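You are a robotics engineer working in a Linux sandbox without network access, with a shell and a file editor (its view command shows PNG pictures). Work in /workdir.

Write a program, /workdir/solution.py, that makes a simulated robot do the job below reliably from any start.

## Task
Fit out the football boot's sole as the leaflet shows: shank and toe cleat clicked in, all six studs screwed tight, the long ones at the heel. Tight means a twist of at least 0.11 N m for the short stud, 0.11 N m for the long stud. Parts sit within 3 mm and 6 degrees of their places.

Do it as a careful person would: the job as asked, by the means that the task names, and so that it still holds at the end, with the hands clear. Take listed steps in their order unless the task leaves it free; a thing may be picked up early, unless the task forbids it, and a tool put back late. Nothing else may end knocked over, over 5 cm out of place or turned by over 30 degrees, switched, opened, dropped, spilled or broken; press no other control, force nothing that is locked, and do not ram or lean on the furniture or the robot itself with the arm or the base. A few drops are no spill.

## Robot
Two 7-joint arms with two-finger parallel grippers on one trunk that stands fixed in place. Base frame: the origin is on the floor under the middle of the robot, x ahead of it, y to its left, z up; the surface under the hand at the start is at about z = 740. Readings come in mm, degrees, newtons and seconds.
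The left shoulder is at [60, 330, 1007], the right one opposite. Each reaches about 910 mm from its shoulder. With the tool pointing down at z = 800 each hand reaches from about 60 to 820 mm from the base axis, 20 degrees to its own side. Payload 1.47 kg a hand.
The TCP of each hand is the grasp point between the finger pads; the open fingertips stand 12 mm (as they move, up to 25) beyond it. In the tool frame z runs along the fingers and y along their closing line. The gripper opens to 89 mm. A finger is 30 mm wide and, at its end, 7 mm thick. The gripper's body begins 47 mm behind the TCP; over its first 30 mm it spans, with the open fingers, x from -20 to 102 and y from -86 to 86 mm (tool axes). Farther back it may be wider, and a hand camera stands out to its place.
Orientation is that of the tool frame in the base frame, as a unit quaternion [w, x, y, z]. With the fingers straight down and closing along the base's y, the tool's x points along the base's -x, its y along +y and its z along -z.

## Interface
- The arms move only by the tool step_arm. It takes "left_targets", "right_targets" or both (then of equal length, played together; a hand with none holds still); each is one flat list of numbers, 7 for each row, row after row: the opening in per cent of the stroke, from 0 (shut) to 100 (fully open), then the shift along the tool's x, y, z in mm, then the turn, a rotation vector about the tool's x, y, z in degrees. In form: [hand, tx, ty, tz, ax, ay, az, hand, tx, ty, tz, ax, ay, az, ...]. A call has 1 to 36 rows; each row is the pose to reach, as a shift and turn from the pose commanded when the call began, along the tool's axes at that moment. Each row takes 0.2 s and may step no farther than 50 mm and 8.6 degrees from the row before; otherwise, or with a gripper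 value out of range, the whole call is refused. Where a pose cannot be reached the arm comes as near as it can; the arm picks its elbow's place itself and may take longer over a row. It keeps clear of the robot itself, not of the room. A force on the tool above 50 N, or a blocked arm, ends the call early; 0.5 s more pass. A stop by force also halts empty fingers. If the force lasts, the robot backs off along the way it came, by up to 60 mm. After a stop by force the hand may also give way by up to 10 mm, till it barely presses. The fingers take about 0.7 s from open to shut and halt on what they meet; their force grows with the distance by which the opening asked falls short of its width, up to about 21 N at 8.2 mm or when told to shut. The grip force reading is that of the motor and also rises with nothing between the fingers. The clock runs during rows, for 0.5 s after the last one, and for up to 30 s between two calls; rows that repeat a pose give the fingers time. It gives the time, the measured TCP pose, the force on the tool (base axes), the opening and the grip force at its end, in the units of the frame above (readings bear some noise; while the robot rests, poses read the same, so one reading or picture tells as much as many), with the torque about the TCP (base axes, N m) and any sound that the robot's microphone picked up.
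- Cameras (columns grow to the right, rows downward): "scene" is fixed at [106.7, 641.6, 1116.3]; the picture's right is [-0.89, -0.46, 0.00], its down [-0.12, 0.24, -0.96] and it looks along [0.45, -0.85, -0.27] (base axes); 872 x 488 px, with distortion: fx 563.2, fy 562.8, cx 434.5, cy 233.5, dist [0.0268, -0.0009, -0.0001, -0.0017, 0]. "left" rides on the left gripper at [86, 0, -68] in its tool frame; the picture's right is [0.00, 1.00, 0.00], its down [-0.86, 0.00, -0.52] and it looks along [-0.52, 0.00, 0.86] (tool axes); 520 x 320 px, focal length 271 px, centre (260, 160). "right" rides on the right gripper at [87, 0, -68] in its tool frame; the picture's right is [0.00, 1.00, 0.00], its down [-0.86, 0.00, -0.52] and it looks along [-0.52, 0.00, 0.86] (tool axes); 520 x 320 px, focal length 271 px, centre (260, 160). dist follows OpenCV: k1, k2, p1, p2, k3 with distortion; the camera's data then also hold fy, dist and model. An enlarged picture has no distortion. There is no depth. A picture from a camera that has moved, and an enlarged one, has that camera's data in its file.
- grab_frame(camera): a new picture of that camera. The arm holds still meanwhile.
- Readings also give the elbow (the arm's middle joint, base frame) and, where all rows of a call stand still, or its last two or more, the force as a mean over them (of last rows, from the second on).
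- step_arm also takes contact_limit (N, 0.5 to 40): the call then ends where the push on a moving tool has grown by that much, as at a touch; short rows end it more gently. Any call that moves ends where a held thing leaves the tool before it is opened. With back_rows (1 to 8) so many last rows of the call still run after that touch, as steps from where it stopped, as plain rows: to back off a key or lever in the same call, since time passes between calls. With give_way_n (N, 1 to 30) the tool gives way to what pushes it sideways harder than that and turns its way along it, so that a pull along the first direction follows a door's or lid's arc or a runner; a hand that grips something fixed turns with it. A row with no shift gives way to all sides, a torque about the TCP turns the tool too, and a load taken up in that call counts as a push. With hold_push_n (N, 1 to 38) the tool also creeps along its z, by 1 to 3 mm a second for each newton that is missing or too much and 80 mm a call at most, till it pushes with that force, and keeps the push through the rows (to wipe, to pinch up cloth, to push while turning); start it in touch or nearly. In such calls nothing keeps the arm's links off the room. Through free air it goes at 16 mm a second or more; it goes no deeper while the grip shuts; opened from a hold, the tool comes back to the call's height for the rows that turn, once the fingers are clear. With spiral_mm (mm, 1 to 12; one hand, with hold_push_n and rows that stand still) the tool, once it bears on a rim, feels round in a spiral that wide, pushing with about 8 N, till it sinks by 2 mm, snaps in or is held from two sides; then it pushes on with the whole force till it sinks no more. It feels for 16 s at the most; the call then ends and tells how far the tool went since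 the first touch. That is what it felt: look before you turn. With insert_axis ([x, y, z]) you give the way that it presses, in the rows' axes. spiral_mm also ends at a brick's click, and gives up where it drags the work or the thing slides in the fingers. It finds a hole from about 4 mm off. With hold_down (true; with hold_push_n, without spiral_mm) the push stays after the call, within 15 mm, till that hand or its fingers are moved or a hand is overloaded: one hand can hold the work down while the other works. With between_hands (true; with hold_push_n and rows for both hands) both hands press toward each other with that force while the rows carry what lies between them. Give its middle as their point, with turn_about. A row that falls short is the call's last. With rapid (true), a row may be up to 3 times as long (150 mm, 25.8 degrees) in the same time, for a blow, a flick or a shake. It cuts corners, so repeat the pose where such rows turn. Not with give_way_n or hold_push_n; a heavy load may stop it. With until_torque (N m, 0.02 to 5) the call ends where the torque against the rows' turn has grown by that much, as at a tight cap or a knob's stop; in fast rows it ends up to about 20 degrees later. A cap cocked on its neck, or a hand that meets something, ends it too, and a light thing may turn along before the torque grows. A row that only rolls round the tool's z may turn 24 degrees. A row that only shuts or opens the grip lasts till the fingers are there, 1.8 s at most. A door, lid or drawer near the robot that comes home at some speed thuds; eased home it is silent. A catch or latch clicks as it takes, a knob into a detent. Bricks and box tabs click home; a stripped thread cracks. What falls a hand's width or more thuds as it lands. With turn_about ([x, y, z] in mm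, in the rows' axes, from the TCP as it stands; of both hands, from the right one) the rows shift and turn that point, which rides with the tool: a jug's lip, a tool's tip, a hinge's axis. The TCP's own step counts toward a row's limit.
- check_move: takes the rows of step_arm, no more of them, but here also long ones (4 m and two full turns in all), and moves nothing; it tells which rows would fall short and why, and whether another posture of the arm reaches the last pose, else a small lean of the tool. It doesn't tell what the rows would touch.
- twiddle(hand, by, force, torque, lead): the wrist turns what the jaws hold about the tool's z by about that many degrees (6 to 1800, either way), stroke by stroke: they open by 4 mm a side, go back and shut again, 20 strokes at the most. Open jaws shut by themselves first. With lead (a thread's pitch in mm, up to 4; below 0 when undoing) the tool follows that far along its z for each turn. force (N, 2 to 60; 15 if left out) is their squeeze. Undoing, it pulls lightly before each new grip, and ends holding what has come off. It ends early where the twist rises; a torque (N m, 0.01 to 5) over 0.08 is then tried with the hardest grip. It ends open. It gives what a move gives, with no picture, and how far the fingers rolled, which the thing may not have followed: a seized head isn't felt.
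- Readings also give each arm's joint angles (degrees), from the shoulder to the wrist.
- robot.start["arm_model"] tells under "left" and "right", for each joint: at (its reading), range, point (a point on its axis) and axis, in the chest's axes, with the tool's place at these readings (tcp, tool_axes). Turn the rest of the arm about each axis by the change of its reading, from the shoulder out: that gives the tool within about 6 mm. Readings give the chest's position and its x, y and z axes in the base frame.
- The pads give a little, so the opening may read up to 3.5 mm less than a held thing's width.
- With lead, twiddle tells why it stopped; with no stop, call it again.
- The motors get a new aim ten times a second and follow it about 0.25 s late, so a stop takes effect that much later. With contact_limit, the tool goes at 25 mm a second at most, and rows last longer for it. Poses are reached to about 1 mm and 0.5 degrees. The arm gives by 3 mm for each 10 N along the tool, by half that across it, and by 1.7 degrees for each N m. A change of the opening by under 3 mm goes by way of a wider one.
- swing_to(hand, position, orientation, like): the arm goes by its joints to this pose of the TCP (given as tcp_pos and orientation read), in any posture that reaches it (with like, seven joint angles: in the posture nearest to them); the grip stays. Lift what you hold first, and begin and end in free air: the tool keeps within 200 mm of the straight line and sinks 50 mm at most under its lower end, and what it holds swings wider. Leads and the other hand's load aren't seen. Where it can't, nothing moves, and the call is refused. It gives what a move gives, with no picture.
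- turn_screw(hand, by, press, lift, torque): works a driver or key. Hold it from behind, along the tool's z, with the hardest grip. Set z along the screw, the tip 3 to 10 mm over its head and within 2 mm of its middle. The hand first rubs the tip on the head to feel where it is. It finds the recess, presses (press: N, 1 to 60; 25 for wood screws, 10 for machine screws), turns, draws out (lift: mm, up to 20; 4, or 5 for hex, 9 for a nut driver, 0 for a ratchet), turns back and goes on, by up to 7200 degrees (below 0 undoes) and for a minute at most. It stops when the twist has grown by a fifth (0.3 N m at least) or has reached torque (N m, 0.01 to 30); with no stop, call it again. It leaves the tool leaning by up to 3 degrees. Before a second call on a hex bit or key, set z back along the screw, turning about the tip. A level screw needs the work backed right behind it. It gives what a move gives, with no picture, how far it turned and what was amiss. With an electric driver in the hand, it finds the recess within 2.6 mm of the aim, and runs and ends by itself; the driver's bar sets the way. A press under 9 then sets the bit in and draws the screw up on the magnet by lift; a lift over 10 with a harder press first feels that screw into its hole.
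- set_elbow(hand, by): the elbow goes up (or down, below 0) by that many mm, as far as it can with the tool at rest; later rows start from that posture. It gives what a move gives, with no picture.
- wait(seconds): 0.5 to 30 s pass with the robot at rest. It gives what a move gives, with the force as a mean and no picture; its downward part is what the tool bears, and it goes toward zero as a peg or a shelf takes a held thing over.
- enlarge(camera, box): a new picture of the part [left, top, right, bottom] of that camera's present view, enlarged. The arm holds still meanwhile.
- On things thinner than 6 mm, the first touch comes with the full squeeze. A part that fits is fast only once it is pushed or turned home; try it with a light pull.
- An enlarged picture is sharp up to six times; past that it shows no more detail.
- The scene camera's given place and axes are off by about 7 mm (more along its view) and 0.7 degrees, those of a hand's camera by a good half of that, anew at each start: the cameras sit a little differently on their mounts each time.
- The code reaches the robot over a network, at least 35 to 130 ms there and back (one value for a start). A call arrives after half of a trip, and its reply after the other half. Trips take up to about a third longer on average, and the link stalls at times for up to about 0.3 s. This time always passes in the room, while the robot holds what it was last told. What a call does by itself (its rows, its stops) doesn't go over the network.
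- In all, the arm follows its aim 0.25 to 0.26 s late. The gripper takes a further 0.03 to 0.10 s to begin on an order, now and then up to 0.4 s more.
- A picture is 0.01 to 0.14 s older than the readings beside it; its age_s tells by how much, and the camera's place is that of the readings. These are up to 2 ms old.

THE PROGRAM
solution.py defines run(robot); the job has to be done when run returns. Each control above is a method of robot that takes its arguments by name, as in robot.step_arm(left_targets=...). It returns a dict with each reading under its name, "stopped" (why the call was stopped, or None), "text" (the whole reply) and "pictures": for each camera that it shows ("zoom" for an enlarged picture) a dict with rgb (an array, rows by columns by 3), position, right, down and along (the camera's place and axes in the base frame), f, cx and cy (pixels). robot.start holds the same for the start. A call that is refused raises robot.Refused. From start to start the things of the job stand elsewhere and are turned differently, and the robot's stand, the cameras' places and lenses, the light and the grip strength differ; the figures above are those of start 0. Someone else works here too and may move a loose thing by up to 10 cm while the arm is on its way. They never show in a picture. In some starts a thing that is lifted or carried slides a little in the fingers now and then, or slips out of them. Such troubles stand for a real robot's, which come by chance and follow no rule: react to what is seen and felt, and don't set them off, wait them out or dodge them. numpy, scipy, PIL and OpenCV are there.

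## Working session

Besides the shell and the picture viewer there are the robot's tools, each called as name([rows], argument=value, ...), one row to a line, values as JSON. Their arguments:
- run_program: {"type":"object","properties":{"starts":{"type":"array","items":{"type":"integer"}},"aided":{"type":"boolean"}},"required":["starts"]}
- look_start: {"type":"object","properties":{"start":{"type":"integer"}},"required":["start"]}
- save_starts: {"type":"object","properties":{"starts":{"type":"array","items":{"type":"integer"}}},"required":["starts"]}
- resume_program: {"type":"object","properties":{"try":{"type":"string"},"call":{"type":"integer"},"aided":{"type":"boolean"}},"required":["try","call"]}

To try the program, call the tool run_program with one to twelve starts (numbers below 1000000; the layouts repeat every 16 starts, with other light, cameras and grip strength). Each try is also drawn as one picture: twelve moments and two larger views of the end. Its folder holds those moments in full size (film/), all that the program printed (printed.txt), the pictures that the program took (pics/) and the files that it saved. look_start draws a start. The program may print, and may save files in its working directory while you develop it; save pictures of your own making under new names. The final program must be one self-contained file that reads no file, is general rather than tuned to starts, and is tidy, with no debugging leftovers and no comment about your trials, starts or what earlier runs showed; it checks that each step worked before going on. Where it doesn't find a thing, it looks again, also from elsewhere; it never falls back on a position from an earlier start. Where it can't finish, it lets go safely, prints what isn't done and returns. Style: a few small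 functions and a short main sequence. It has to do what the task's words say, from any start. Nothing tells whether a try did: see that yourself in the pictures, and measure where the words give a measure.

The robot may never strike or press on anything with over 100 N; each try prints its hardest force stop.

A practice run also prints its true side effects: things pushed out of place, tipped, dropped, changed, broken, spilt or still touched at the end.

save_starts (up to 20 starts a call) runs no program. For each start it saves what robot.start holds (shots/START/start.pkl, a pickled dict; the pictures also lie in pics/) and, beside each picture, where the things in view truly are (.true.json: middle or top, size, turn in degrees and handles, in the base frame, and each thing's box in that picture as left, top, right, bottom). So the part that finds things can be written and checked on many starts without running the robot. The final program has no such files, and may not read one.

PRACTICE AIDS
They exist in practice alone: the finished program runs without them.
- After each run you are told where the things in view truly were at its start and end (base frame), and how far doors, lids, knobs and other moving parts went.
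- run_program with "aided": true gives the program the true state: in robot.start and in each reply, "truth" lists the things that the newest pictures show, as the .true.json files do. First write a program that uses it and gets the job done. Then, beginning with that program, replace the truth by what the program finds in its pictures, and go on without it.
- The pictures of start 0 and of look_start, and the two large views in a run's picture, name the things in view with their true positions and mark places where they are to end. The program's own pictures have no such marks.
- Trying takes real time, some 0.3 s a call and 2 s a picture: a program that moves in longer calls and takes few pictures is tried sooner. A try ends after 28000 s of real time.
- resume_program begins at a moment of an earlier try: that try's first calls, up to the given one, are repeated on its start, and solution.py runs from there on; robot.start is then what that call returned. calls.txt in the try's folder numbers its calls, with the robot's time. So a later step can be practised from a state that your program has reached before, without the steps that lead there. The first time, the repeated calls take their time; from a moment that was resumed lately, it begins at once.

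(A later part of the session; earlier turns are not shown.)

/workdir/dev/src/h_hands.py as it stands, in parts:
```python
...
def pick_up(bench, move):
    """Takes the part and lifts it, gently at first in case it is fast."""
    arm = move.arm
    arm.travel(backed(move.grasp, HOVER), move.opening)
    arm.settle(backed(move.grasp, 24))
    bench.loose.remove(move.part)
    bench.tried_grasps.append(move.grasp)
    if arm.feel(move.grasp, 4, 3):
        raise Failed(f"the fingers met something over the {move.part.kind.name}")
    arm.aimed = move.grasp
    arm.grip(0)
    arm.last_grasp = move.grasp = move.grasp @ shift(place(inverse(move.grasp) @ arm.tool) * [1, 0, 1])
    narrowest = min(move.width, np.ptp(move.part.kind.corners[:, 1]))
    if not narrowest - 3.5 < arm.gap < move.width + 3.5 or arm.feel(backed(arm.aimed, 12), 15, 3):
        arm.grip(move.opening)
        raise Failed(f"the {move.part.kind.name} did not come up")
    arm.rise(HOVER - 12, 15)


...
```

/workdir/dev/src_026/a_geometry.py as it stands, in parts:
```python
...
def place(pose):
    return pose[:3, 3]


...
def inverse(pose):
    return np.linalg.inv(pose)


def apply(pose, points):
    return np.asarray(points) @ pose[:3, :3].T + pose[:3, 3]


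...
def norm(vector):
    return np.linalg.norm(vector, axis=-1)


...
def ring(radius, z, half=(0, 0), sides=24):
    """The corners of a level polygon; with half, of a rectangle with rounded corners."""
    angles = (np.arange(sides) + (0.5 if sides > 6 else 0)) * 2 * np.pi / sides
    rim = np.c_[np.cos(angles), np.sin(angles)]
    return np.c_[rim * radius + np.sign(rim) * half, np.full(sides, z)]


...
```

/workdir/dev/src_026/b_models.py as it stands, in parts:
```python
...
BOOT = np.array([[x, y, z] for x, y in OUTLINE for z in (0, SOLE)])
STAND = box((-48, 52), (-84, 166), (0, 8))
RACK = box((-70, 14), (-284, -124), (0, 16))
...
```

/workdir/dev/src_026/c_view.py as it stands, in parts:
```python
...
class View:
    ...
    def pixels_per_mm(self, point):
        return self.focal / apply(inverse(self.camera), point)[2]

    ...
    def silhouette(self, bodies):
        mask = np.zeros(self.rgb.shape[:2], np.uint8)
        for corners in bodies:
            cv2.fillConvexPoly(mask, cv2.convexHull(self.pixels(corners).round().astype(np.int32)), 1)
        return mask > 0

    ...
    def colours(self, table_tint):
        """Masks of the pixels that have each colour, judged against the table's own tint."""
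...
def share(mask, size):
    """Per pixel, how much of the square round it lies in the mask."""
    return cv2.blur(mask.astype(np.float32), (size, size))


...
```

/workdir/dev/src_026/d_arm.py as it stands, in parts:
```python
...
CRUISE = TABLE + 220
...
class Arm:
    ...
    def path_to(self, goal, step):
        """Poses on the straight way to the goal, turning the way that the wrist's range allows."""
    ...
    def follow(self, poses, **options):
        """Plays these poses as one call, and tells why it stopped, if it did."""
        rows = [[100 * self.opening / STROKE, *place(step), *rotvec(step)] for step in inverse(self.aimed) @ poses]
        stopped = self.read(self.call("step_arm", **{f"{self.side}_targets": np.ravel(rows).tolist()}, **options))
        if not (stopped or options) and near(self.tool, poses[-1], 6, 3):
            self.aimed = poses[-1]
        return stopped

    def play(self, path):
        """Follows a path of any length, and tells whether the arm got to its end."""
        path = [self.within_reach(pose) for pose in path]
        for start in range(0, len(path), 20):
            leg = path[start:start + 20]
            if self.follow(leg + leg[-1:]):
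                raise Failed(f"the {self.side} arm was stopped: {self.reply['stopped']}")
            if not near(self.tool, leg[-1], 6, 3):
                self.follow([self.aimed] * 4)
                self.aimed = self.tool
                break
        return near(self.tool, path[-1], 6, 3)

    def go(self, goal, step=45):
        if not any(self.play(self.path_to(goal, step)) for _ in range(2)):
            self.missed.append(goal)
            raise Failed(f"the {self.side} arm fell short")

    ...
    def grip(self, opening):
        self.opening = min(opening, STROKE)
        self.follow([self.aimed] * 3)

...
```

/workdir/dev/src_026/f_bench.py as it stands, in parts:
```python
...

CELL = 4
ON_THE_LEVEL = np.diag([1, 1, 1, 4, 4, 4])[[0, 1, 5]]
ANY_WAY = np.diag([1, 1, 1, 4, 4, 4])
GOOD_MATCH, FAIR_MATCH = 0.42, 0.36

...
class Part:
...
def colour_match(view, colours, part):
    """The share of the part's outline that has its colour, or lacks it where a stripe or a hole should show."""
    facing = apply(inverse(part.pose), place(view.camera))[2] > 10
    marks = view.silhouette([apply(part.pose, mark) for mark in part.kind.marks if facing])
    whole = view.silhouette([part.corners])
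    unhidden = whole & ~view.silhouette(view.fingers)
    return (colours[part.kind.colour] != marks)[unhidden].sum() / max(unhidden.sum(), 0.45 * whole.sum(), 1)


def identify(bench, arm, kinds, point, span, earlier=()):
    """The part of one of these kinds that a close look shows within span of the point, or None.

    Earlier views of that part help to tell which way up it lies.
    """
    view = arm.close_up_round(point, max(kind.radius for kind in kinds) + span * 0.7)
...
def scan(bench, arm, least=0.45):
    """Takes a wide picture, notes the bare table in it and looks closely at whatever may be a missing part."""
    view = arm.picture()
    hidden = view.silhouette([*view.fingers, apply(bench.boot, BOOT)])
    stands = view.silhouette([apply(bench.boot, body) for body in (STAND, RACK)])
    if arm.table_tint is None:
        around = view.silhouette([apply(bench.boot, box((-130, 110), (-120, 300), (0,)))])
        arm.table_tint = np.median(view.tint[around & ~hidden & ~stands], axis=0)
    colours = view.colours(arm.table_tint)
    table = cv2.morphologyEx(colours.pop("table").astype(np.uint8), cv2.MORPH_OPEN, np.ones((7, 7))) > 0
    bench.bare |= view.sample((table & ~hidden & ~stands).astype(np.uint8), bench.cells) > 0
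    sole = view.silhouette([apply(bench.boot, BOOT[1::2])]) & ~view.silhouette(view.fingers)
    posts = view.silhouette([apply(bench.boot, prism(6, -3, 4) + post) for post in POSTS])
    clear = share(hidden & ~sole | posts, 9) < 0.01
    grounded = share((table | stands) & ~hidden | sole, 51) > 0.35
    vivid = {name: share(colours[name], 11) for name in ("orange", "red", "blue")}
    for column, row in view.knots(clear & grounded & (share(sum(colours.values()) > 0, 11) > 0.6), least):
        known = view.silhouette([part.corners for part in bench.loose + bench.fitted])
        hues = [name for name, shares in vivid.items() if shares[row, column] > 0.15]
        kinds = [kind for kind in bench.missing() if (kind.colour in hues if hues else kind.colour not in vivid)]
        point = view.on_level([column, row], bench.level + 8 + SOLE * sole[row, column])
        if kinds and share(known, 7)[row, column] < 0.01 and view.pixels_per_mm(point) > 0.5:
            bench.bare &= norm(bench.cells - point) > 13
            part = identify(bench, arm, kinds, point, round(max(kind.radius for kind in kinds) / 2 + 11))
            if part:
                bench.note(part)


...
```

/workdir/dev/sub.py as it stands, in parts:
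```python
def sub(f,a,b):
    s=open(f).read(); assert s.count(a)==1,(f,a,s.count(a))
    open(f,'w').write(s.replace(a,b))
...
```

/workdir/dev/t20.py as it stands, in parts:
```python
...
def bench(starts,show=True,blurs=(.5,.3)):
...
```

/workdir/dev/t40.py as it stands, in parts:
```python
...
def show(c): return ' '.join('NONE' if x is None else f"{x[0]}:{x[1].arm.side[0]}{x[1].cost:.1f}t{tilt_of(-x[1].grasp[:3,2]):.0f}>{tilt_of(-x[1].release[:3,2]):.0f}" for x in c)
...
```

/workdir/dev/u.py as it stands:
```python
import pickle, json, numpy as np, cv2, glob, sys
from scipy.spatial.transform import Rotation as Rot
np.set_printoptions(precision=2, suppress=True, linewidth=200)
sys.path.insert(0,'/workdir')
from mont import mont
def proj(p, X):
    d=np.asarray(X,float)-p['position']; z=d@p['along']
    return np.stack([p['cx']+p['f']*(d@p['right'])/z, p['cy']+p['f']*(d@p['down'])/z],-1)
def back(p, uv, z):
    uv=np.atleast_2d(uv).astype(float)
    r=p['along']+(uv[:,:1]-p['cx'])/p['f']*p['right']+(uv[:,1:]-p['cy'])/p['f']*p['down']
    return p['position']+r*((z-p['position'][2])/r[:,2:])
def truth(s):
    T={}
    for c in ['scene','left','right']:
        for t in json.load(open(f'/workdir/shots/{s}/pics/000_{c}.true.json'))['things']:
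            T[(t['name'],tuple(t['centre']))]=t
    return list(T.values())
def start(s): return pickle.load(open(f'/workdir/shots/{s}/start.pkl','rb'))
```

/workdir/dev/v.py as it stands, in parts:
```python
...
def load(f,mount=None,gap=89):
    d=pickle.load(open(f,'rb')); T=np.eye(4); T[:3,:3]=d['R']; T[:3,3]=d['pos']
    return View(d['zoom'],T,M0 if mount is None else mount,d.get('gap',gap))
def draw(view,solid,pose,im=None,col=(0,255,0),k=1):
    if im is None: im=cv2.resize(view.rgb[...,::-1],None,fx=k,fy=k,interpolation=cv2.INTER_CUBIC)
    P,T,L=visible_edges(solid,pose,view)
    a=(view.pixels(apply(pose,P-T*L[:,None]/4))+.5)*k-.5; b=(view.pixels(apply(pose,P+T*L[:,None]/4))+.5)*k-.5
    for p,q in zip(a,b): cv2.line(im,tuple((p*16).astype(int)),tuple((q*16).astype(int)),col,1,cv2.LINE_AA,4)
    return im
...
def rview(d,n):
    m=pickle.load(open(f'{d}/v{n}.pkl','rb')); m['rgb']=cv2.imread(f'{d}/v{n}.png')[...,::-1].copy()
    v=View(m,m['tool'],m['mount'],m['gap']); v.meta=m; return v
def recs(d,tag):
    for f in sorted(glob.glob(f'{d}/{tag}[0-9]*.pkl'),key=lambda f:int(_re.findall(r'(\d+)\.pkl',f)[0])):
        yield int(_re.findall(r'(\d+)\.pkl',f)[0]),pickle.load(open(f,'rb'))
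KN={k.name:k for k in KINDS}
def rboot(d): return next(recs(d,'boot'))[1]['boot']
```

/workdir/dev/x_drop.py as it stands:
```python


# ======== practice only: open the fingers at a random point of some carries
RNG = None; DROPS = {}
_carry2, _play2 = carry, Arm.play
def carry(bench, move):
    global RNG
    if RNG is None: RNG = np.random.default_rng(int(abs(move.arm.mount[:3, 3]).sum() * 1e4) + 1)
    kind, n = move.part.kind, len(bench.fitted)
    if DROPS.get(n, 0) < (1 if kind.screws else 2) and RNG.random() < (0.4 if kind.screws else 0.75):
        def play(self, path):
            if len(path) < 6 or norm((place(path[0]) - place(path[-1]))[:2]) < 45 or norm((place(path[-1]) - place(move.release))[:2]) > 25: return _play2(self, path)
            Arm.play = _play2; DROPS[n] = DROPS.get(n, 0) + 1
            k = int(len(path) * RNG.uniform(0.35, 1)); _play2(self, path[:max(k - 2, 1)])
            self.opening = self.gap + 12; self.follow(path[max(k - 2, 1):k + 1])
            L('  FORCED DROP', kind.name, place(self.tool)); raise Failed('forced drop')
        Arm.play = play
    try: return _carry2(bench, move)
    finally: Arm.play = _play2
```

View /tmp/m.png

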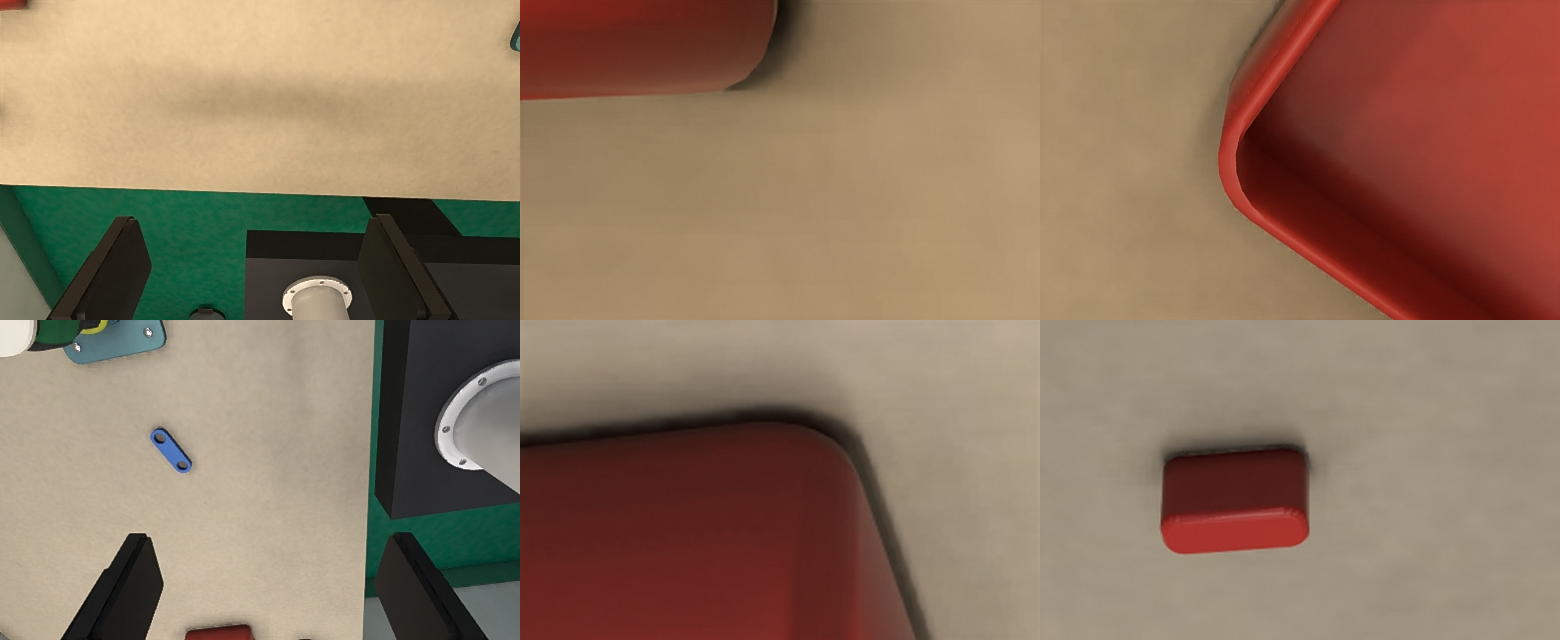

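```bash
cd /workdir/dev; export OMP_NUM_THREADS=1 OPENBLAS_NUM_THREADS=1; cat > t60.py <<'P'
from v import *
import sys
out=[]
for d in sorted(glob.glob('/workdir/runs/02[0347]_start*')):
    if not glob.glob(d+'/boot*.pkl'): continue
    boot=rboot(d)
    for n,r in recs(d,'id'):
        if not r['found']: continue
        name,pose,score=r['found']; k=KN[name]
        try: v=rview(d,n)
        except Exception: continue
        col=v.colours(v.meta['tint']); part=Part(k,pose)
        whole=v.silhouette([part.corners]); ppm=v.pixels_per_mm(place(pose))
        dist=cv2.distanceTransform((~whole).astype(np.uint8),cv2.DIST_L2,3)/ppm
        ringm=(dist>5)&(dist<12)&~v.silhouette([*v.fingers,*[apply(boot,b) for b in (BOOT,STAND,RACK)]])
        same=(col[k.colour]&~col['table'])[ringm].sum()/max(((dist>5)&(dist<12)).sum(),1)
        T=[t for t in v.meta['truth'] if name in t['name']]
        err=min([norm(np.array(t['centre'])-place(pose)) for t in T] or [-1])
        out.append((d[-12:],n,name,round(score,2),round(float(same),2),round(err),np.round(place(pose)-place(boot)).tolist()))
pickle.dump(out,open('/tmp/ring.pkl','wb'))
for name in KN:
    L=[o for o in out if o[2]==name]
    far=[o for o in L if o[6][1]>620]
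    L=[o for o in L if o[6][1]<=620]
    print(name,len(L),np.percentile([o[4] for o in L],[50,90,99,100]),'far',len(far),sorted(o[4] for o in far)[:6])
    for o in sorted(L,key=lambda o:-o[4])[:3]: print('   ',o)
P=np.array([o[6] for o in out if o[6][1]<=620]); print(P.min(0),P.max(0))
P
time python3 t60.py
```

```text
shank 153 [0.   0.02 0.11 0.15] far 0 []
    ('027_start220', 98, 'shank', np.float64(0.81), 0.15, 3, [89.0, 220.0, 8.0])
    ('027_start220', 154, 'shank', np.float64(0.8), 0.12, 3, [1.0, 280.0, 8.0])
    ('027_start220', 150, 'shank', np.float64(0.81), 0.1, 3, [1.0, 280.0, 8.0])
toe cleat 172 [0. 0. 0. 0.] far 34 [0.0, 0.36, 0.37, 0.43, 0.62, 0.65]
    ('020_start112', 42, 'toe cleat', np.float64(0.79), 0.0, -1, [-9.0, 221.0, 9.0])
    ('020_start112', 104, 'toe cleat', np.float64(0.73), 0.0, -1, [-8.0, 221.0, 9.0])
    ('020_start113', 34, 'toe cleat', np.float64(0.8), 0.0, -1, [122.0, 107.0, 9.0])
forefoot rail 414 [0.   0.   0.   0.06] far 0 []
    ('027_start209', 187, 'forefoot rail', np.float64(0.46), 0.06, 11, [-18.0, 42.0, 137.0])
    ('020_start112', 51, 'forefoot rail', np.float64(0.79), 0.0, -1, [-71.0, 342.0, 4.0])
    ('020_start112', 65, 'forefoot rail', np.float64(0.72), 0.0, -1, [167.0, 178.0, 4.0])
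heel bridge 158 [0. 0. 0. 0.] far 0 []
    ('020_start112', 40, 'heel bridge', np.float64(0.78), 0.0, -1, [-92.0, 255.0, 4.0])
    ('020_start112', 181, 'heel bridge', np.float64(0.84), 0.0, -1, [-92.0, 256.0, 4.0])
    ('020_start113', 35, 'heel bridge', np.float64(0.75), 0.0, -1, [-47.0, 266.0, 4.0])
short stud 664 [0.   0.   0.06 0.13] far 0 []
    ('024_start131', 518, 'short stud', np.float64(0.55), 0.13, 0, [-159.0, -100.0, 9.0])
    ('024_start131', 534, 'short stud', np.float64(0.42), 0.13, 2, [-182.0, -101.0, 8.0])
    ('024_start131', 514, 'short stud', np.float64(0.46), 0.12, 1, [-161.0, -100.0, 9.0])
long stud 290 [0.   0.   0.03 0.21] far 0 []
    ('020_start127', 38, 'long stud', np.float64(0.62), 0.21, -1, [-202.0, -217.0, 10.0])
    ('024_start143', 37, 'long stud', np.float64(0.59), 0.11, 5, [-203.0, -220.0, 10.0])
    ('024_start143', 551, 'long stud', np.float64(0.66), 0.07, 2, [-200.0, -217.0, 10.0])
[-221. -312.    4.] [239. 445. 148.]
real	0m46.292s
user	0m43.891s
sys	0m1.622s
```

```bash
cd /workdir/dev; python3 - <<'P'
import pickle
out=pickle.load(open('/tmp/ring.pkl','rb'))
for o in sorted([o for o in out if o[6][1]>620],key=lambda o:o[4])[:6]: print(o)
P
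cat > t61.py <<'P'
from v import *
ims=[]
for d,n in (('027_start213',333),('027_start213',337),('027_start213',350),('027_start216',192)):
    d='/workdir/runs/'+d; v=rview(d,n); r=pickle.load(open(f'{d}/id{n}.pkl','rb')); name,pose,s=r['found']
    im=draw(v,KN[name].solid,pose); col=v.colours(v.meta['tint'])['red']
    ims.append(np.vstack([cv2.resize(im,(400,260)),cv2.resize(np.dstack([col*255]*3).astype(np.uint8),(400,260))]))
cv2.imwrite('/tmp/m.png',np.hstack(ims))
P
python3 t61.py
```

```text
('027_start213', 333, 'toe cleat', np.float64(0.46), 0.0, 669, [-29.0, 661.0, 6.0])
('027_start216', 192, 'toe cleat', np.float64(0.43), 0.36, 1071, [-23.0, 677.0, 6.0])
('027_start213', 337, 'toe cleat', np.float64(0.47), 0.37, 657, [-13.0, 650.0, 6.0])
('027_start213', 350, 'toe cleat', np.float64(0.46), 0.43, 657, [-16.0, 650.0, 6.0])
('027_start216', 438, 'toe cleat', np.float64(0.5), 0.62, 1059, [-34.0, 649.0, 6.0])
('027_start213', 347, 'toe cleat', np.float64(0.59), 0.65, 670, [-21.0, 663.0, 6.0])
```

View /tmp/m.png

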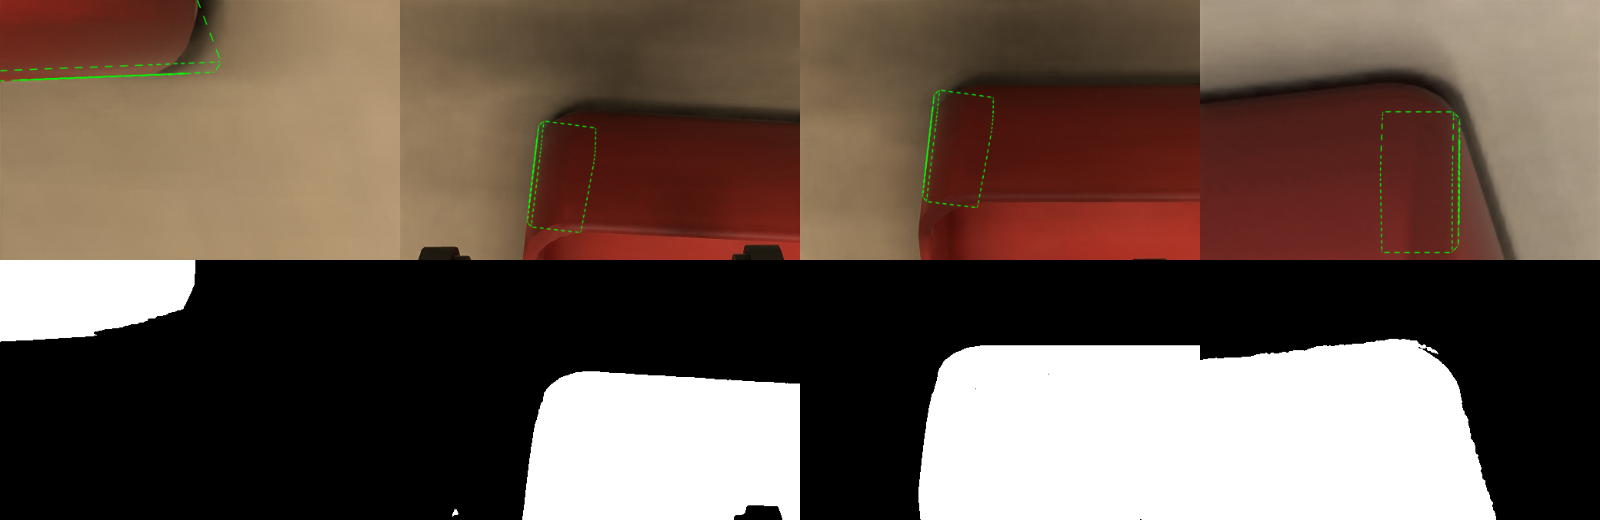

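```bash
cd /workdir/dev; export OMP_NUM_THREADS=1 OPENBLAS_NUM_THREADS=1; cat > t62.py <<'P'
from v import *
out=[]; st=[]
for d in sorted(glob.glob('/workdir/runs/02[0347]_start*')):
    if not glob.glob(d+'/boot*.pkl'): continue
    boot=rboot(d); sb=[]
    for n,r in recs(d,'id'):
        if not r['found']: continue
        name,pose,score=r['found']; k=KN[name]
        try: v=rview(d,n)
        except Exception: continue
        col=v.colours(v.meta['tint']); part=Part(k,pose)
        s=v.silhouette([apply(boot,b) for b in (STAND,RACK)])&~v.silhouette([*v.fingers,apply(boot,BOOT),part.corners])
        if s.sum()>5000: sb.append(col['blue'][s].mean())
        if k.colour not in('red','orange','blue'): continue
        whole=v.silhouette([part.corners]); m=col[k.colour]
        lab=cv2.connectedComponents(m.astype(np.uint8))[1]
        ratio=np.isin(lab,lab[whole&m]).sum()/whole.sum()
        out.append((d[-12:],n,name,round(score,2),round(float(ratio),2),np.round(place(pose)-place(boot)).tolist()))
    st.append((d[-12:],round(max(sb or [0]),2),place(boot)[:2].round().tolist()))
for name in ('toe cleat','forefoot rail','heel bridge'):
    L=[o for o in out if o[2]==name]
    far=[o for o in L if o[5][1]>620]
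    L=[o for o in L if o[5][1]<=620]
    print(name,len(L),np.percentile([o[4] for o in L],[50,90,99,100]),'far',len(far),sorted(o[4] for o in far)[:6])
    for o in sorted(L,key=lambda o:-o[4])[:3]: print('   ',o)
print([(a[-3:],float(b)) for a,b,c in st]); print(sorted({tuple(c) for a,b,c in st}))
P
time python3 t62.py
```

```text
toe cleat 172 [0.77 0.83 0.95 0.96] far 34 [0.82, 4.16, 6.03, 6.55, 6.66, 6.96]
    ('027_start216', 145, 'toe cleat', np.float64(0.55), 0.96, [-87.0, 331.0, 9.0])
    ('020_start124', 178, 'toe cleat', np.float64(0.72), 0.95, [200.0, 65.0, 6.0])
    ('027_start210', 120, 'toe cleat', np.float64(0.55), 0.95, [166.0, 92.0, 5.0])
forefoot rail 414 [0.9  0.95 1.06 1.13] far 0 []
    ('027_start209', 187, 'forefoot rail', np.float64(0.46), 1.13, [-18.0, 42.0, 137.0])
    ('027_start217', 338, 'forefoot rail', np.float64(0.51), 1.07, [-15.0, 115.0, 122.0])
    ('027_start220', 713, 'forefoot rail', np.float64(0.51), 1.07, [67.0, 7.0, 4.0])
heel bridge 158 [0.81 0.85 0.89 0.92] far 0 []
    ('020_start115', 35, 'heel bridge', np.float64(0.76), 0.92, [-113.0, 223.0, 4.0])
    ('020_start113', 35, 'heel bridge', np.float64(0.75), 0.9, [-47.0, 266.0, 4.0])
    ('020_start124', 35, 'heel bridge', np.float64(0.75), 0.89, [-82.0, 199.0, 4.0])
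[('112', 0.0), ('113', 0.0), ('114', 0.0), ('115', 0.0), ('116', 0.0), ('120', 0.0), ('122', 0.0), ('123', 0.0), ('124', 0.0), ('125', 0.0), ('126', 0.0), ('127', 0.0), ('128', 0.0), ('129', 0.0), ('130', 0.0), ('131', 0.0), ('132', 0.0), ('133', 0.0), ('134', 0.0), ('135', 0.0), ('137', 0.0), ('140', 0.0), ('141', 0.0), ('142', 0.0), ('125', 0.0), ('126', 0.0), ('129', 0.0), ('131', 0.0), ('136', 0.0), ('138', 0.0), ('139', 0.0), ('140', 0.0), ('142', 0.0), ('143', 0.0), ('148', 0.0), ('150', 0.0), ('209', 0.0), ('210', 0.0), ('212', 0.0), ('213', 0.0), ('215', 0.0), ('216', 0.0), ('217', 0.0), ('219', 0.0), ('220', 0.0), ('221', 0.0), ('222', 0.0), ('223', 0.0)]
[(443.0, -71.0), (443.0, 29.0), (493.0, -121.0), (493.0, -71.0), (493.0, -21.0), (493.0, 29.0), (543.0, -121.0), (543.0, -71.0), (543.0, 29.0), (593.0, -121.0), (593.0, -71.0), (593.0, -21.0), (643.0, -21.0)]
real	0m50.297s
user	0m44.259s
sys	0m1.518s
```

```bash
cd /workdir; grep -n "FAILED\|force" runs/027_start212/log.txt | grep -v "touch\|rose to" | cut -c1-420 | head -20; cat dev/lg.sh
```

```text
25:[97 176s]     left step_arm {'contact_limit': 10} [495.0, -57.2, 905.0] F [0.3, -0.5, 0.6] gap 16.1 ['heard: snap', "stopped in row 18 (left hand): the force on the tool changed by as much as was asked; the commanded pose now lies on the row's line, as far along as the tool got"]
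34:[117 208s] carry FAILED: forced drop
44:[140 261s] carry FAILED: forced drop
54:[170 304s]     right step_arm {'contact_limit': 10} [491.8, -177.1, 904.4] F [-0.3, 0.7, 1.0] gap 12.0 ['heard: snap', "stopped in row 20 (right hand): the force on the tool changed by as much as was asked; the commanded pose now lies on the row's line, as far along as the tool got"]
63:[194 339s]     right step_arm {'contact_limit': 6} [517.8, -121.2, 901.9] F [-0.1, -0.4, 1.5] gap 20.8 ["stopped in row 17 (right hand): the force on the tool changed by as much as was asked; the commanded pose now lies on the row's line, as far along as the tool got"]
73:[212 364s] carry FAILED: forced drop
84:[245 439s] carry FAILED: forced drop
93:[275 505s]     right step_arm {'contact_limit': 3} [333.2, 76.0, 764.0] F [0.3, 0.0, 1.0] gap 67.7 ["stopped in row 16 (right hand): the force on the tool changed by as much as was asked; the commanded pose now lies on the row's line, as far along as the tool got"]
101:[300 543s]     right step_arm {'contact_limit': 6} [469.0, -120.5, 901.0] F [-0.5, -0.6, 0.3] gap 20.9 ["stopped in row 17 (right hand): the force on the tool changed by as much as was asked; the commanded pose now lies on the row's line, as far along as the tool got"]
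110:[326 583s]     left step_arm {'contact_limit': 6} [478.0, -14.5, 900.0] F [-0.3, -1.2, -0.1] gap 20.8 ["stopped in row 17 (left hand): the force on the tool changed by as much as was asked; the commanded pose now lies on the row's line, as far along as the tool got"]
119:[352 622s]     right step_arm {'contact_limit': 6} [469.2, -144.5, 911.3] F [0.6, 0.7, 0.3] gap 16.6 ["stopped in row 18 (right hand): the force on the tool changed by as much as was asked; the commanded pose now lies on the row's line, as far along as the tool got"]
134:[393 809s] carry FAILED: forced drop
144:[424 858s]     right step_arm {'contact_limit': 6} [517.0, -145.4, 912.2] F [-0.1, -0.2, 0.8] gap 16.9 ["stopped in row 18 (right hand): the force on the tool changed by as much as was asked; the commanded pose now lies on the row's line, as far along as the tool got"]
158:[473 1069s]     right step_arm {'contact_limit': 3} [319.3, -135.1, 773.2] F [-0.5, -0.4, 0.0] gap 14.3 ["stopped in row 15 (right hand): the force on the tool changed by as much as was asked; the commanded pose now lies on the row's line, as far along as the tool got"]
166:[502 1129s]     left step_arm {'contact_limit': 3} [341.5, 43.8, 767.9] F [-0.7, 0.7, 0.9] gap 17.1 ["stopped in row 19 (left hand): the force on the tool changed by as much as was asked; the commanded pose now lies on the row's line, as far along as the tool got"]
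177:[526 1170s] carry FAILED: forced drop
188:[559 1232s]     right step_arm {} [388.6, -121.1, 832.7] F [0.1, 0.2, -0.6] gap 26.7 ['stopped in row 2 (right hand): the force on the tool passed its limit at 50 N (the readings are from after the stop); the commanded pose is now the measured one']
189:[559 1232s] pick_up FAILED: the right arm was stopped: stopped in row 2 (right hand): the force on the tool passed its limit at 50 N (the readings are from after the stop); the commanded pose is now the measured one
198:[589 1285s]     right step_arm {'contact_limit': 6} [460.5, -83.0, 905.9] F [1.1, 0.3, -0.5] gap 19.1 ["stopped in row 18 (right hand): the force on the tool changed by as much as was asked; the commanded pose now lies on the row's line, as far along as the tool got"]
273:[805 1770s] do_step FAILED: no short stud was found
#!/bin/bash
# lg.sh run start from to
awk -v a=$3 -v b=$4 '{n=substr($1,2)+0; if(n>=a&&n<=b) print}' /workdir/runs/$1_start$2/log.txt | sed -e "s/the force on the tool changed by as much as was asked.*got/CONTACT/; s/stopped in row//; s/the commanded pose is now the measured one//; s/'hand': '[a-z]*', //; s/, 'lead': 0.8, 'torque': 0.15//; s/step_arm//; s/\.0,/,/g; s/\.0\]/]/g; s/  */ /g; s/the twist at the wrist rose to the torque asked for/TORQUE/; s/it sank and bears again, or is held from two sides/SANK/; s/the [a-z]* tool went since the first touch://; s/'hold_push_n': 10, 'spiral_mm': 4/spiral/" | cut -c1-${5:-230}
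```

```bash
cd /workdir; dev/lg.sh 027 212 526 620 260
```

```text
[526 1170s] right {} [475.6, -96.4, 946] F [-0.2, 0.2, -0.6] gap 31.2 ['heard: thud, thud']
[526 1170s] FORCED DROP short stud [475.6 -96.4 946. ]
[526 1170s] carry FAILED: forced drop
[531 1178s] on sole short stud False score 0.38 off [6. 3.1 0. ] yaw 48.7 | true [468, -145, 885] y49 t0
[532 1178s] identify ['short stud'] [468.5 -96.9 889.2] -> none best 0.50 | true [468, -145, 885] y49 t0 2s
[539 1190s] identify ['short stud'] [469.5 -29.2 881.1] -> none best 0.32 | true [468, -145, 885] y49 t0 2s
[544 1201s] identify ['short stud'] [500.8 -87.7 881.1] -> none best 0.35 | true [517, -145, 885] y-74 t0 2s
[550 1214s] identify ['short stud'] [ 731.2 -277.9 748.1] -> none best 0.18 | true [517, -145, 885] y-74 t0 1s
[551 1214s] identify [ 391.4 -115. 748.1] -> short stud 0.60/0 [ 388.3 -119.9 748.9] y176 t39 | true [388, -120, 749] y122 t38 1s
[551 1214s] hunt True
[551 1214s] plan short stud at [ 388.3 -119.9 748.9] y176 t39 right cost 11.8 tilt 30->69 roll [-85. 28. -30.]->[53. 91. 31.] side -11 depth 3.0 w 19.4/26 to [468.5 -96.9 889.2] y30 t0 0s
[557 1230s] identify [ 388.3 -119.9 748.9] -> short stud 0.53/1 [ 388.2 -121. 748.9] y176 t39 | true [388, -120, 749] y122 t38 1s
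[557 1230s] plan short stud at [ 388.2 -121. 748.9] y176 t39 right cost 11.3 tilt 30->69 roll [-84. 28. -30.]->[53. 91. 31.] side -11 depth 3.0 w 19.4/26 to [468.5 -96.9 889.2] y30 t0 0s
[559 1232s] right {} [388.6, -121.1, 832.7] F [0.1, 0.2, -0.6] gap 26.7 [' 2 (right hand): the force on the tool passed its limit at 50 N (the readings are from after the stop); ']
[559 1232s] pick_up FAILED: the right arm was stopped: 2 (right hand): the force on the tool passed its limit at 50 N (the readings are from after the stop); 
[564 1241s] on sole short stud False score 0.37 off [6.1 3.1 0. ] yaw 48.6 | true [468, -145, 885] y49 t0
[565 1241s] identify ['short stud'] [468.5 -96.9 889.2] -> none best 0.49 | true [468, -145, 885] y49 t0 2s
[567 1244s] hunt True
[567 1244s] plan short stud at [ 388.2 -121. 748.9] y176 t39 right cost 11.8 tilt 30->69 roll [-84. 28. -30.]->[53. 91. 31.] side -11 depth 3.0 w 19.4/26 to [468.5 -96.9 889.2] y30 t0 0s
[570 1252s] identify [ 388.2 -121. 748.9] -> short stud 0.52/2 [ 388.4 -121.2 748.9] y177 t39 | true [388, -120, 749] y122 t38 1s
[570 1252s] plan short stud at [ 388.4 -121.2 748.9] y177 t39 right cost 11.4 tilt 30->69 roll [-83. 28. -30.]->[53. 91. 31.] side -11 depth 3.0 w 19.4/26 to [468.5 -96.9 889.2] y30 t0 0s
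[579 1265s] picked gap 19.4 of 19.4
[584 1277s] in hand short stud score 0.49 slide [-0.3 0. 1. ] pitch -2.3 gap 19.4 used False expected [468.3 -96.3 911.1] y29 t0 | true [469, -97, 912] y-32 t2
[589 1285s] right {'contact_limit': 6} [460.5, -83, 905.9] F [1.1, 0.3, -0.5] gap 19.1 [" 18 (right hand): CONTACT"]
[589 1285s] lowered, off [-0.1 0.1 -0.4]
[590 1302s] right {spiral} [460, -82.5, 903.7] F [6.1, 2.3, 5.2] gap 17.0 [' [-0.4, 0.5, -2.3]']
[595 1308s] on sole short stud False score 0.56 off [-1.1 1.7 0. ] yaw 1.4 | true [468, -97, 889] y-59 t0
[602 1321s] on sole short stud True score 0.66 off [0.1 0. 0. ] yaw 60.8 | true [468, -97, 889] y-59 t0
[608 1364s] right twiddle {'by': 540} [468.4, -96.9, 908.7] F [0.2, 0.6, 0.8] gap 25.9 ['fingers rolled: 540.0', 'strokes: 5']
[613 1404s] right twiddle {'by': 540} [468.6, -97.3, 909.4] F [-0.2, 1.1, 0.1] gap 25.9 ['fingers rolled: 540.0', 'strokes: 5']
[618 1444s] right twiddle {'by': 540} [468.7, -96.8, 908.7] F [-0.5, -1, -0.6] gap 25.9 ['fingers rolled: 540.0', 'strokes: 5']
```

```bash
cd /workdir/dev; cp -r src src_027; cat sub.py; python3 - <<'P'
from sub import *
sub('src/f_bench.py','''CELL = 4
''','''CELL = 4
WORK_AREA = 620
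VIVID = ("orange", "red", "blue")
''')
sub('src/f_bench.py','''    """The share of the part's outline that has its colour, or lacks it where a stripe or a hole should show."""
    facing = apply(inverse(part.pose), place(view.camera))[2] > 10
    marks = view.silhouette([apply(part.pose, mark) for mark in part.kind.marks if facing])
    whole = view.silhouette([part.corners])
    unhidden = whole & ~view.silhouette(view.fingers)
    return (colours[part.kind.colour] != marks)[unhidden].sum() / max(unhidden.sum(), 0.45 * whole.sum(), 1)
''','''    """The share of the part's outline that has its colour, or lacks it where a stripe or a hole should show.

    It is 0 where a vivid colour runs on far beyond the outline, as at the corner of some bigger thing.
    """
    coloured, whole = colours[part.kind.colour], view.silhouette([part.corners])
    patches = cv2.connectedComponents(coloured.astype(np.uint8))[1]
    if part.kind.colour in VIVID and np.isin(patches, np.unique(patches[whole & coloured])).sum() > 3 * whole.sum():
        return 0
    facing = apply(inverse(part.pose), place(view.camera))[2] > 10
    marks = view.silhouette([apply(part.pose, mark) for mark in part.kind.marks if facing])
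    unhidden = whole & ~view.silhouette(view.fingers)
    return (coloured != marks)[unhidden].sum() / max(unhidden.sum(), 0.45 * whole.sum(), 1)
''')
sub('src/f_bench.py','''for name in ("orange", "red", "blue")}''','''for name in VIVID}''')
sub('src/f_bench.py','''        if kinds and share(known, 7)[row, column] < 0.01 and view.pixels_per_mm(point) > 0.5:
''','''        close = view.pixels_per_mm(point) > 0.5 and norm(point - place(bench.boot)) < WORK_AREA
        if kinds and close and share(known, 7)[row, column] < 0.01:
''')
sub('src/d_arm.py','''        if not (stopped or options) and near''','''        if not (stopped or "hold_push_n" in options) and near''')
sub('src/d_arm.py','''    def play(self, path):''','''    def play(self, path, **options):''')
sub('src/d_arm.py','''self.follow(leg + leg[-1:]):''','''self.follow(leg + leg[-1:], **options):''')
sub('src/d_arm.py','''    def go(self, goal, step=45):
        if not any(self.play(self.path_to(goal, step)) for _ in range(2)):''','''    def go(self, goal, step=45):
        """Goes straight to the goal. On the way down among the things it is slow, and stops at a touch."""
        care = {"contact_limit": 20} if goal[2, 3] < min(self.aimed[2, 3], CRUISE) - 15 else {}
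        if not any(self.play(self.path_to(goal, step), **care) for _ in range(2)):''')
sub('src/h_hands.py','''    arm.aimed = move.grasp
    arm.grip(0)''','''    arm.grip(0)''')
sub('x_drop.py','def play(self, path):','def play(self, path, **k):')
sub('x_drop.py','> 25: return _play2(self, path)','> 25: return _play2(self, path, **k)')
P
cd ..; dev/lg.sh 027 220 330 800 200 | grep -v "on sole\|none best" | head -70
```

```text
def sub(f,a,b):
    s=open(f).read(); assert s.count(a)==1,(f,a,s.count(a))
    open(f,'w').write(s.replace(a,b))
def between(f,a,b,new):
    s=open(f).read(); i=s.index(a); j=s.index(b,i) if b else len(s)
    open(f,'w').write(s[:i]+new+s[j:])
[334 580s] picked gap 20.7 of 20.8
[335 582s] left {} [587.5, 211.7, 901.2] F [-1.5, 0.4, 0.3] gap 0.1 ['heard: thud', ' 3 (left hand): the held thing left the tool; ']
[335 582s] carry FAILED: the left arm was stopped: 3 (left hand): the held thing left the tool; 
[344 595s] identify [582.2 217.3 748.1] -> forefoot rail 0.80/0 [561.9 234.8 744.6] y146 t0 | true [563, 234, 744] y146 t180 1s
[344 595s] hunt True
[344 595s] plan forefoot rail at [561.9 234.8 744.6] y146 t0 left cost 3.0 tilt 0->0 roll [ -0. 35. -23.]->[ -0. 57. -57.] side -0 depth 2.0 w 20.8/35 to [517.5 29. 877.6] y90 t0 0s
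[347 599s] identify [561.9 234.8 744.6] -> forefoot rail 0.82/1 [562.7 234. 744.6] y146 t0 | true [563, 234, 744] y146 t180 0s
[347 599s] plan forefoot rail at [562.7 234. 744.6] y146 t0 left cost 2.5 tilt 0->0 roll [ -0. 35. -23.]->[ -0. 57. -57.] side -0 depth 2.0 w 20.8/35 to [517.5 29. 877.6] y90 t0 0s
[356 612s] picked gap 21.2 of 20.8
[359 617s] left {} [523.6, 69.7, 944.9] F [-0.2, -0.3, 0.8] gap 32.6 ['heard: thud']
[359 617s] FORCED DROP forefoot rail [523.6 69.7 944.9]
[359 617s] carry FAILED: forced drop
[368 629s] identify [572.3 128.1 748.1] -> forefoot rail 0.83/0 [596.4 147.2 744.6] y36 t0 | true [597, 147, 744] y-144 t180 1s
[368 629s] hunt True
[368 629s] plan forefoot rail at [347.5 145.8 744.6] y36 t0 left cost 4.0 tilt 0->0 roll [ 0. 23. 68.]->[ -0. 57. -57.] side 0 depth 2.0 w 20.8/35 to [517.5 29. 877.6] y-90 t0 0s
[371 634s] identify [347.5 145.8 744.6] -> forefoot rail 0.85/1 [347.7 145. 744.6] y35 t0 | true [347, 145, 744] y-145 t0 1s
[371 634s] plan forefoot rail at [347.7 145. 744.6] y35 t0 left cost 3.5 tilt 0->0 roll [ 0. 23. 68.]->[ -0. 57. -57.] side 0 depth 2.0 w 20.8/35 to [517.5 29. 877.6] y-90 t0 0s
[380 647s] picked gap 20.8 of 20.8
[383 653s] FORCED DROP forefoot rail [497.2 45.9 944.6]
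[383 653s] carry FAILED: forced drop
[392 664s] identify [497.3 57.8 881.1] -> forefoot rail 0.77/0 [470.7 68.1 880.3] y146 t23 | true [471, 68, 881] y145 t24 1s
[392 664s] hunt True
[392 664s] plan forefoot rail at [470.7 68.1 880.3] y146 t23 left cost 8.9 tilt 30->7 roll [ 32. 63. -126.]->[-6. 48. 39.] side 11 depth 3.0 w 69.1/83 to [517.5 29. 877.6] y-90 t0 0s
[395 671s] identify [470.7 68.1 880.3] -> forefoot rail 0.60/1 [471. 67.4 879.9] y145 t11 | true [471, 68, 881] y145 t24 1s
[395 671s] plan forefoot rail at [471. 67.4 879.9] y145 t11 left cost 33.9 tilt 2->3 roll [-2. 53. 75.]->[-4. 29. 80.] side -0 depth 3.0 w 67.4/81 to [453. 329. 746.6] y180 t11 6s
[399 686s] identify [471. 67.4 879.9] -> forefoot rail 0.83/2 [472. 67.9 881.5] y146 t25 | true [471, 68, 881] y145 t24 1s
[399 686s] plan forefoot rail at [472. 67.9 881.5] y146 t25 left cost 9.2 tilt 30->5 roll [32. 64. 54.]->[ -4. 50. -144.] side -11 depth 3.0 w 69.0/83 to [517.5 29. 877.6] y-90 t0 0s
[402 691s] identify [472. 67.9 881.5] -> forefoot rail 0.77/3 [471.6 67.3 881. ] y145 t25 | true [471, 68, 881] y145 t24 1s
[402 691s] plan forefoot rail at [471.6 67.3 881. ] y145 t25 left cost 8.8 tilt 30->5 roll [32. 64. 54.]->[ -4. 51. -144.] side -11 depth 3.0 w 69.1/83 to [517.5 29. 877.6] y-90 t0 0s
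[411 705s] picked gap 69.4 of 69.1
[416 716s] in hand forefoot rail score 0.63 slide [-0.3 -0. 3. ] pitch 2.4 gap 68.7 used False expected [517.7 30.5 899.6] y-90 t0 | true [518, 31, 897] y-90 t3
[421 722s] left {'contact_limit': 6} [527.3, 28, 902] F [0.5, -0.2, 0.6] gap 68.7 [" 8 (left hand): CONTACT"]
[421 722s] lowered, off [ 0.7 -0.8 7.2]
[422 725s] left {spiral} [526.4, 28.7, 896.8] F [0.5, 0.1, 0.2] gap 68.7 [' [-1, 0.7, -5.5]', ' 3 (left hand): SANK; ']
[425 728s] DONE forefoot rail real 832
[425 728s] plan forefoot rail at [596.4 147.2 744.6] y36 t0 left cost 10.0 tilt 20->20 roll [17. 63. 38.]->[-15. 73. -40.] side -11 depth 2.0 w 20.8/35 to [468.5 29. 877.6] y-90 t0 0s
[430 739s] identify [596.4 147.2 744.6] -> forefoot rail 0.82/1 [597.7 147.2 744.6] y36 t0 | true [597, 147, 744] y-144 t180 1s
[430 739s] plan forefoot rail at [597.7 147.2 744.6] y36 t0 left cost 9.5 tilt 20->20 roll [17. 63. 38.]->[-15. 73. -40.] side -11 depth 2.0 w 20.8/35 to [468.5 29. 877.6] y-90 t0 0s
[439 752s] picked gap 20.7 of 20.8
[440 754s] left {} [595.6, 147.4, 930.6] F [-0.2, -1, 0.2] gap 0.1 ['heard: thud']
[441 755s] left {} [595.4, 147.6, 929.9] F [0.9, 0.5, 0] gap 0.1 [' 2 (left hand): the held thing left the tool; ']
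[441 755s] carry FAILED: the left arm was stopped: 2 (left hand): the held thing left the tool; 
[450 767s] identify [582. 122.4 748.1] -> forefoot rail 0.82/0 [593.7 149.1 744.6] y58 t0 | true [594, 149, 744] y-122 t180 1s
[450 767s] hunt True
[450 767s] plan forefoot rail at [593.7 149.1 744.6] y58 t0 left cost 10.0 tilt 20->20 roll [23. 53. 53.]->[-15. 73. -40.] side -11 depth 2.0 w 20.8/35 to [468.5 29. 877.6] y-90 t0 0s
[453 773s] identify [593.7 149.1 744.6] -> forefoot rail 0.81/1 [594.3 149.1 744.6] y58 t0 | true [594, 149, 744] y-122 t180 0s
[453 773s] plan forefoot rail at [594.3 149.1 744.6] y58 t0 left cost 9.5 tilt 20->20 roll [23. 53. 53.]->[-15. 73. -40.] side -11 depth 2.0 w 20.8/35 to [468.5 29. 877.6] y-90 t0 0s
[462 786s] picked gap 20.7 of 20.8
[465 793s] left {} [496, 58.3, 945.4] F [-0.1, 0.8, 0.3] gap 32.5 ['heard: thud']
[465 793s] FORCED DROP forefoot rail [496. 58.3 945.4]
[465 793s] carry FAILED: forced drop
[477 808s] identify [697.1 41.9 748.1] -> forefoot rail 0.83/0 [678.1 60.9 744.6] y125 t0 | true [678, 62, 744] y-55 t0 1s
[477 808s] hunt True
[477 808s] plan forefoot rail at [678.1 60.9 744.6] y125 t0 left cost 7.6 tilt 0->0 roll [ -0. 55. -32.]->[ -0. 54. -55.] side -11 depth 3.0 w 20.8/35 to [468.5 29. 877.6] y90 t0 0s
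[480 814s] identify [678.1 60.9 744.6] -> forefoot rail 0.82/1 [678.3 61.3 744.6] y125 t0 | true [678, 62, 744] y-55 t0 1s
[480 814s] plan forefoot rail at [678.3 61.3 744.6] y125 t0 left cost 7.1 tilt 0->0 roll [ -0. 55. -32.]->[ -0. 54. -55.] side -11 depth 3.0 w 20.8/35 to [468.5 29. 877.6] y90 t0 0s
[489 827s] picked gap 21.0 of 20.8
[492 832s] left {} [520.9, 49.7, 944.5] F [0.4, 0.6, -0.3] gap 33.5 ['heard: thud']
[492 832s] FORCED DROP forefoot rail [520.9 49.7 944.5]
[492 832s] carry FAILED: forced drop
[501 844s] identify [549.6 67.4 748.1] -> forefoot rail 0.47/0 [561.3 39.8 744.6] y119 t0 | true [562, 40, 749] y-62 t14 2s
[501 844s] hunt True
[501 844s] plan forefoot rail at [561.3 39.8 744.6] y119 t0 left cost 8.4 tilt 49->49 roll [ 44. 77. -61.]->[ 43. 83. -55.] side 15 depth -1.9 w 0.0/0 to [600.5 32. 744.6] y119 t0 6s
[502 854s] left {} [661.8, 140.4, 957.9] F [0.2, 0.4, 0.2] gap 0.0 ['left hand out of reach, approached as far as the arm can: row 8 (row 8: the arm is stretched; short by 4.0 mm and 2.0 degrees)']
[504 857s] left {} [656.4, 149.5, 960.3] F [0.8, 0, 0.2] gap 0.0 ['left hand out of reach, approached as far as the arm can: row 2 (row 2: the arm is stretched; short by 4.0 mm and 3.0 degrees)']
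[505 858s] approach FAILED: the left arm fell short
[510 867s] plan forefoot rail at [561.3 39.8 744.6] y119 t0 right cost 9.5 tilt 59->59 roll [-59. 77. 96.]->[-56. 82. 90.] side 17 depth -1.5 w 0.0/0 to [600.5 32. 744.6] y119 t0 5s
[519 891s] identify [561.3 39.8 744.6] -> forefoot rail 0.57/1 [561.6 38.6 744.6] y120 t0 | true [562, 40, 749] y-62 t14 1s
[519 891s] plan forefoot rail at [561.6 38.6 744.6] y120 t0 right cost 9.4 tilt 59->59 roll [-58. 77. 96.]->[-56. 82. 90.] side 17 depth -1.5 w 0.0/0 to [600.8 30.8 744.6] y120 t0 7s
[526 911s] right {'contact_limit': 3} [571.6, 30.3, 778.3] F [-0.1, 1, 0.6] gap 0.2 [" 11 (right hand): CONTACT"]
```

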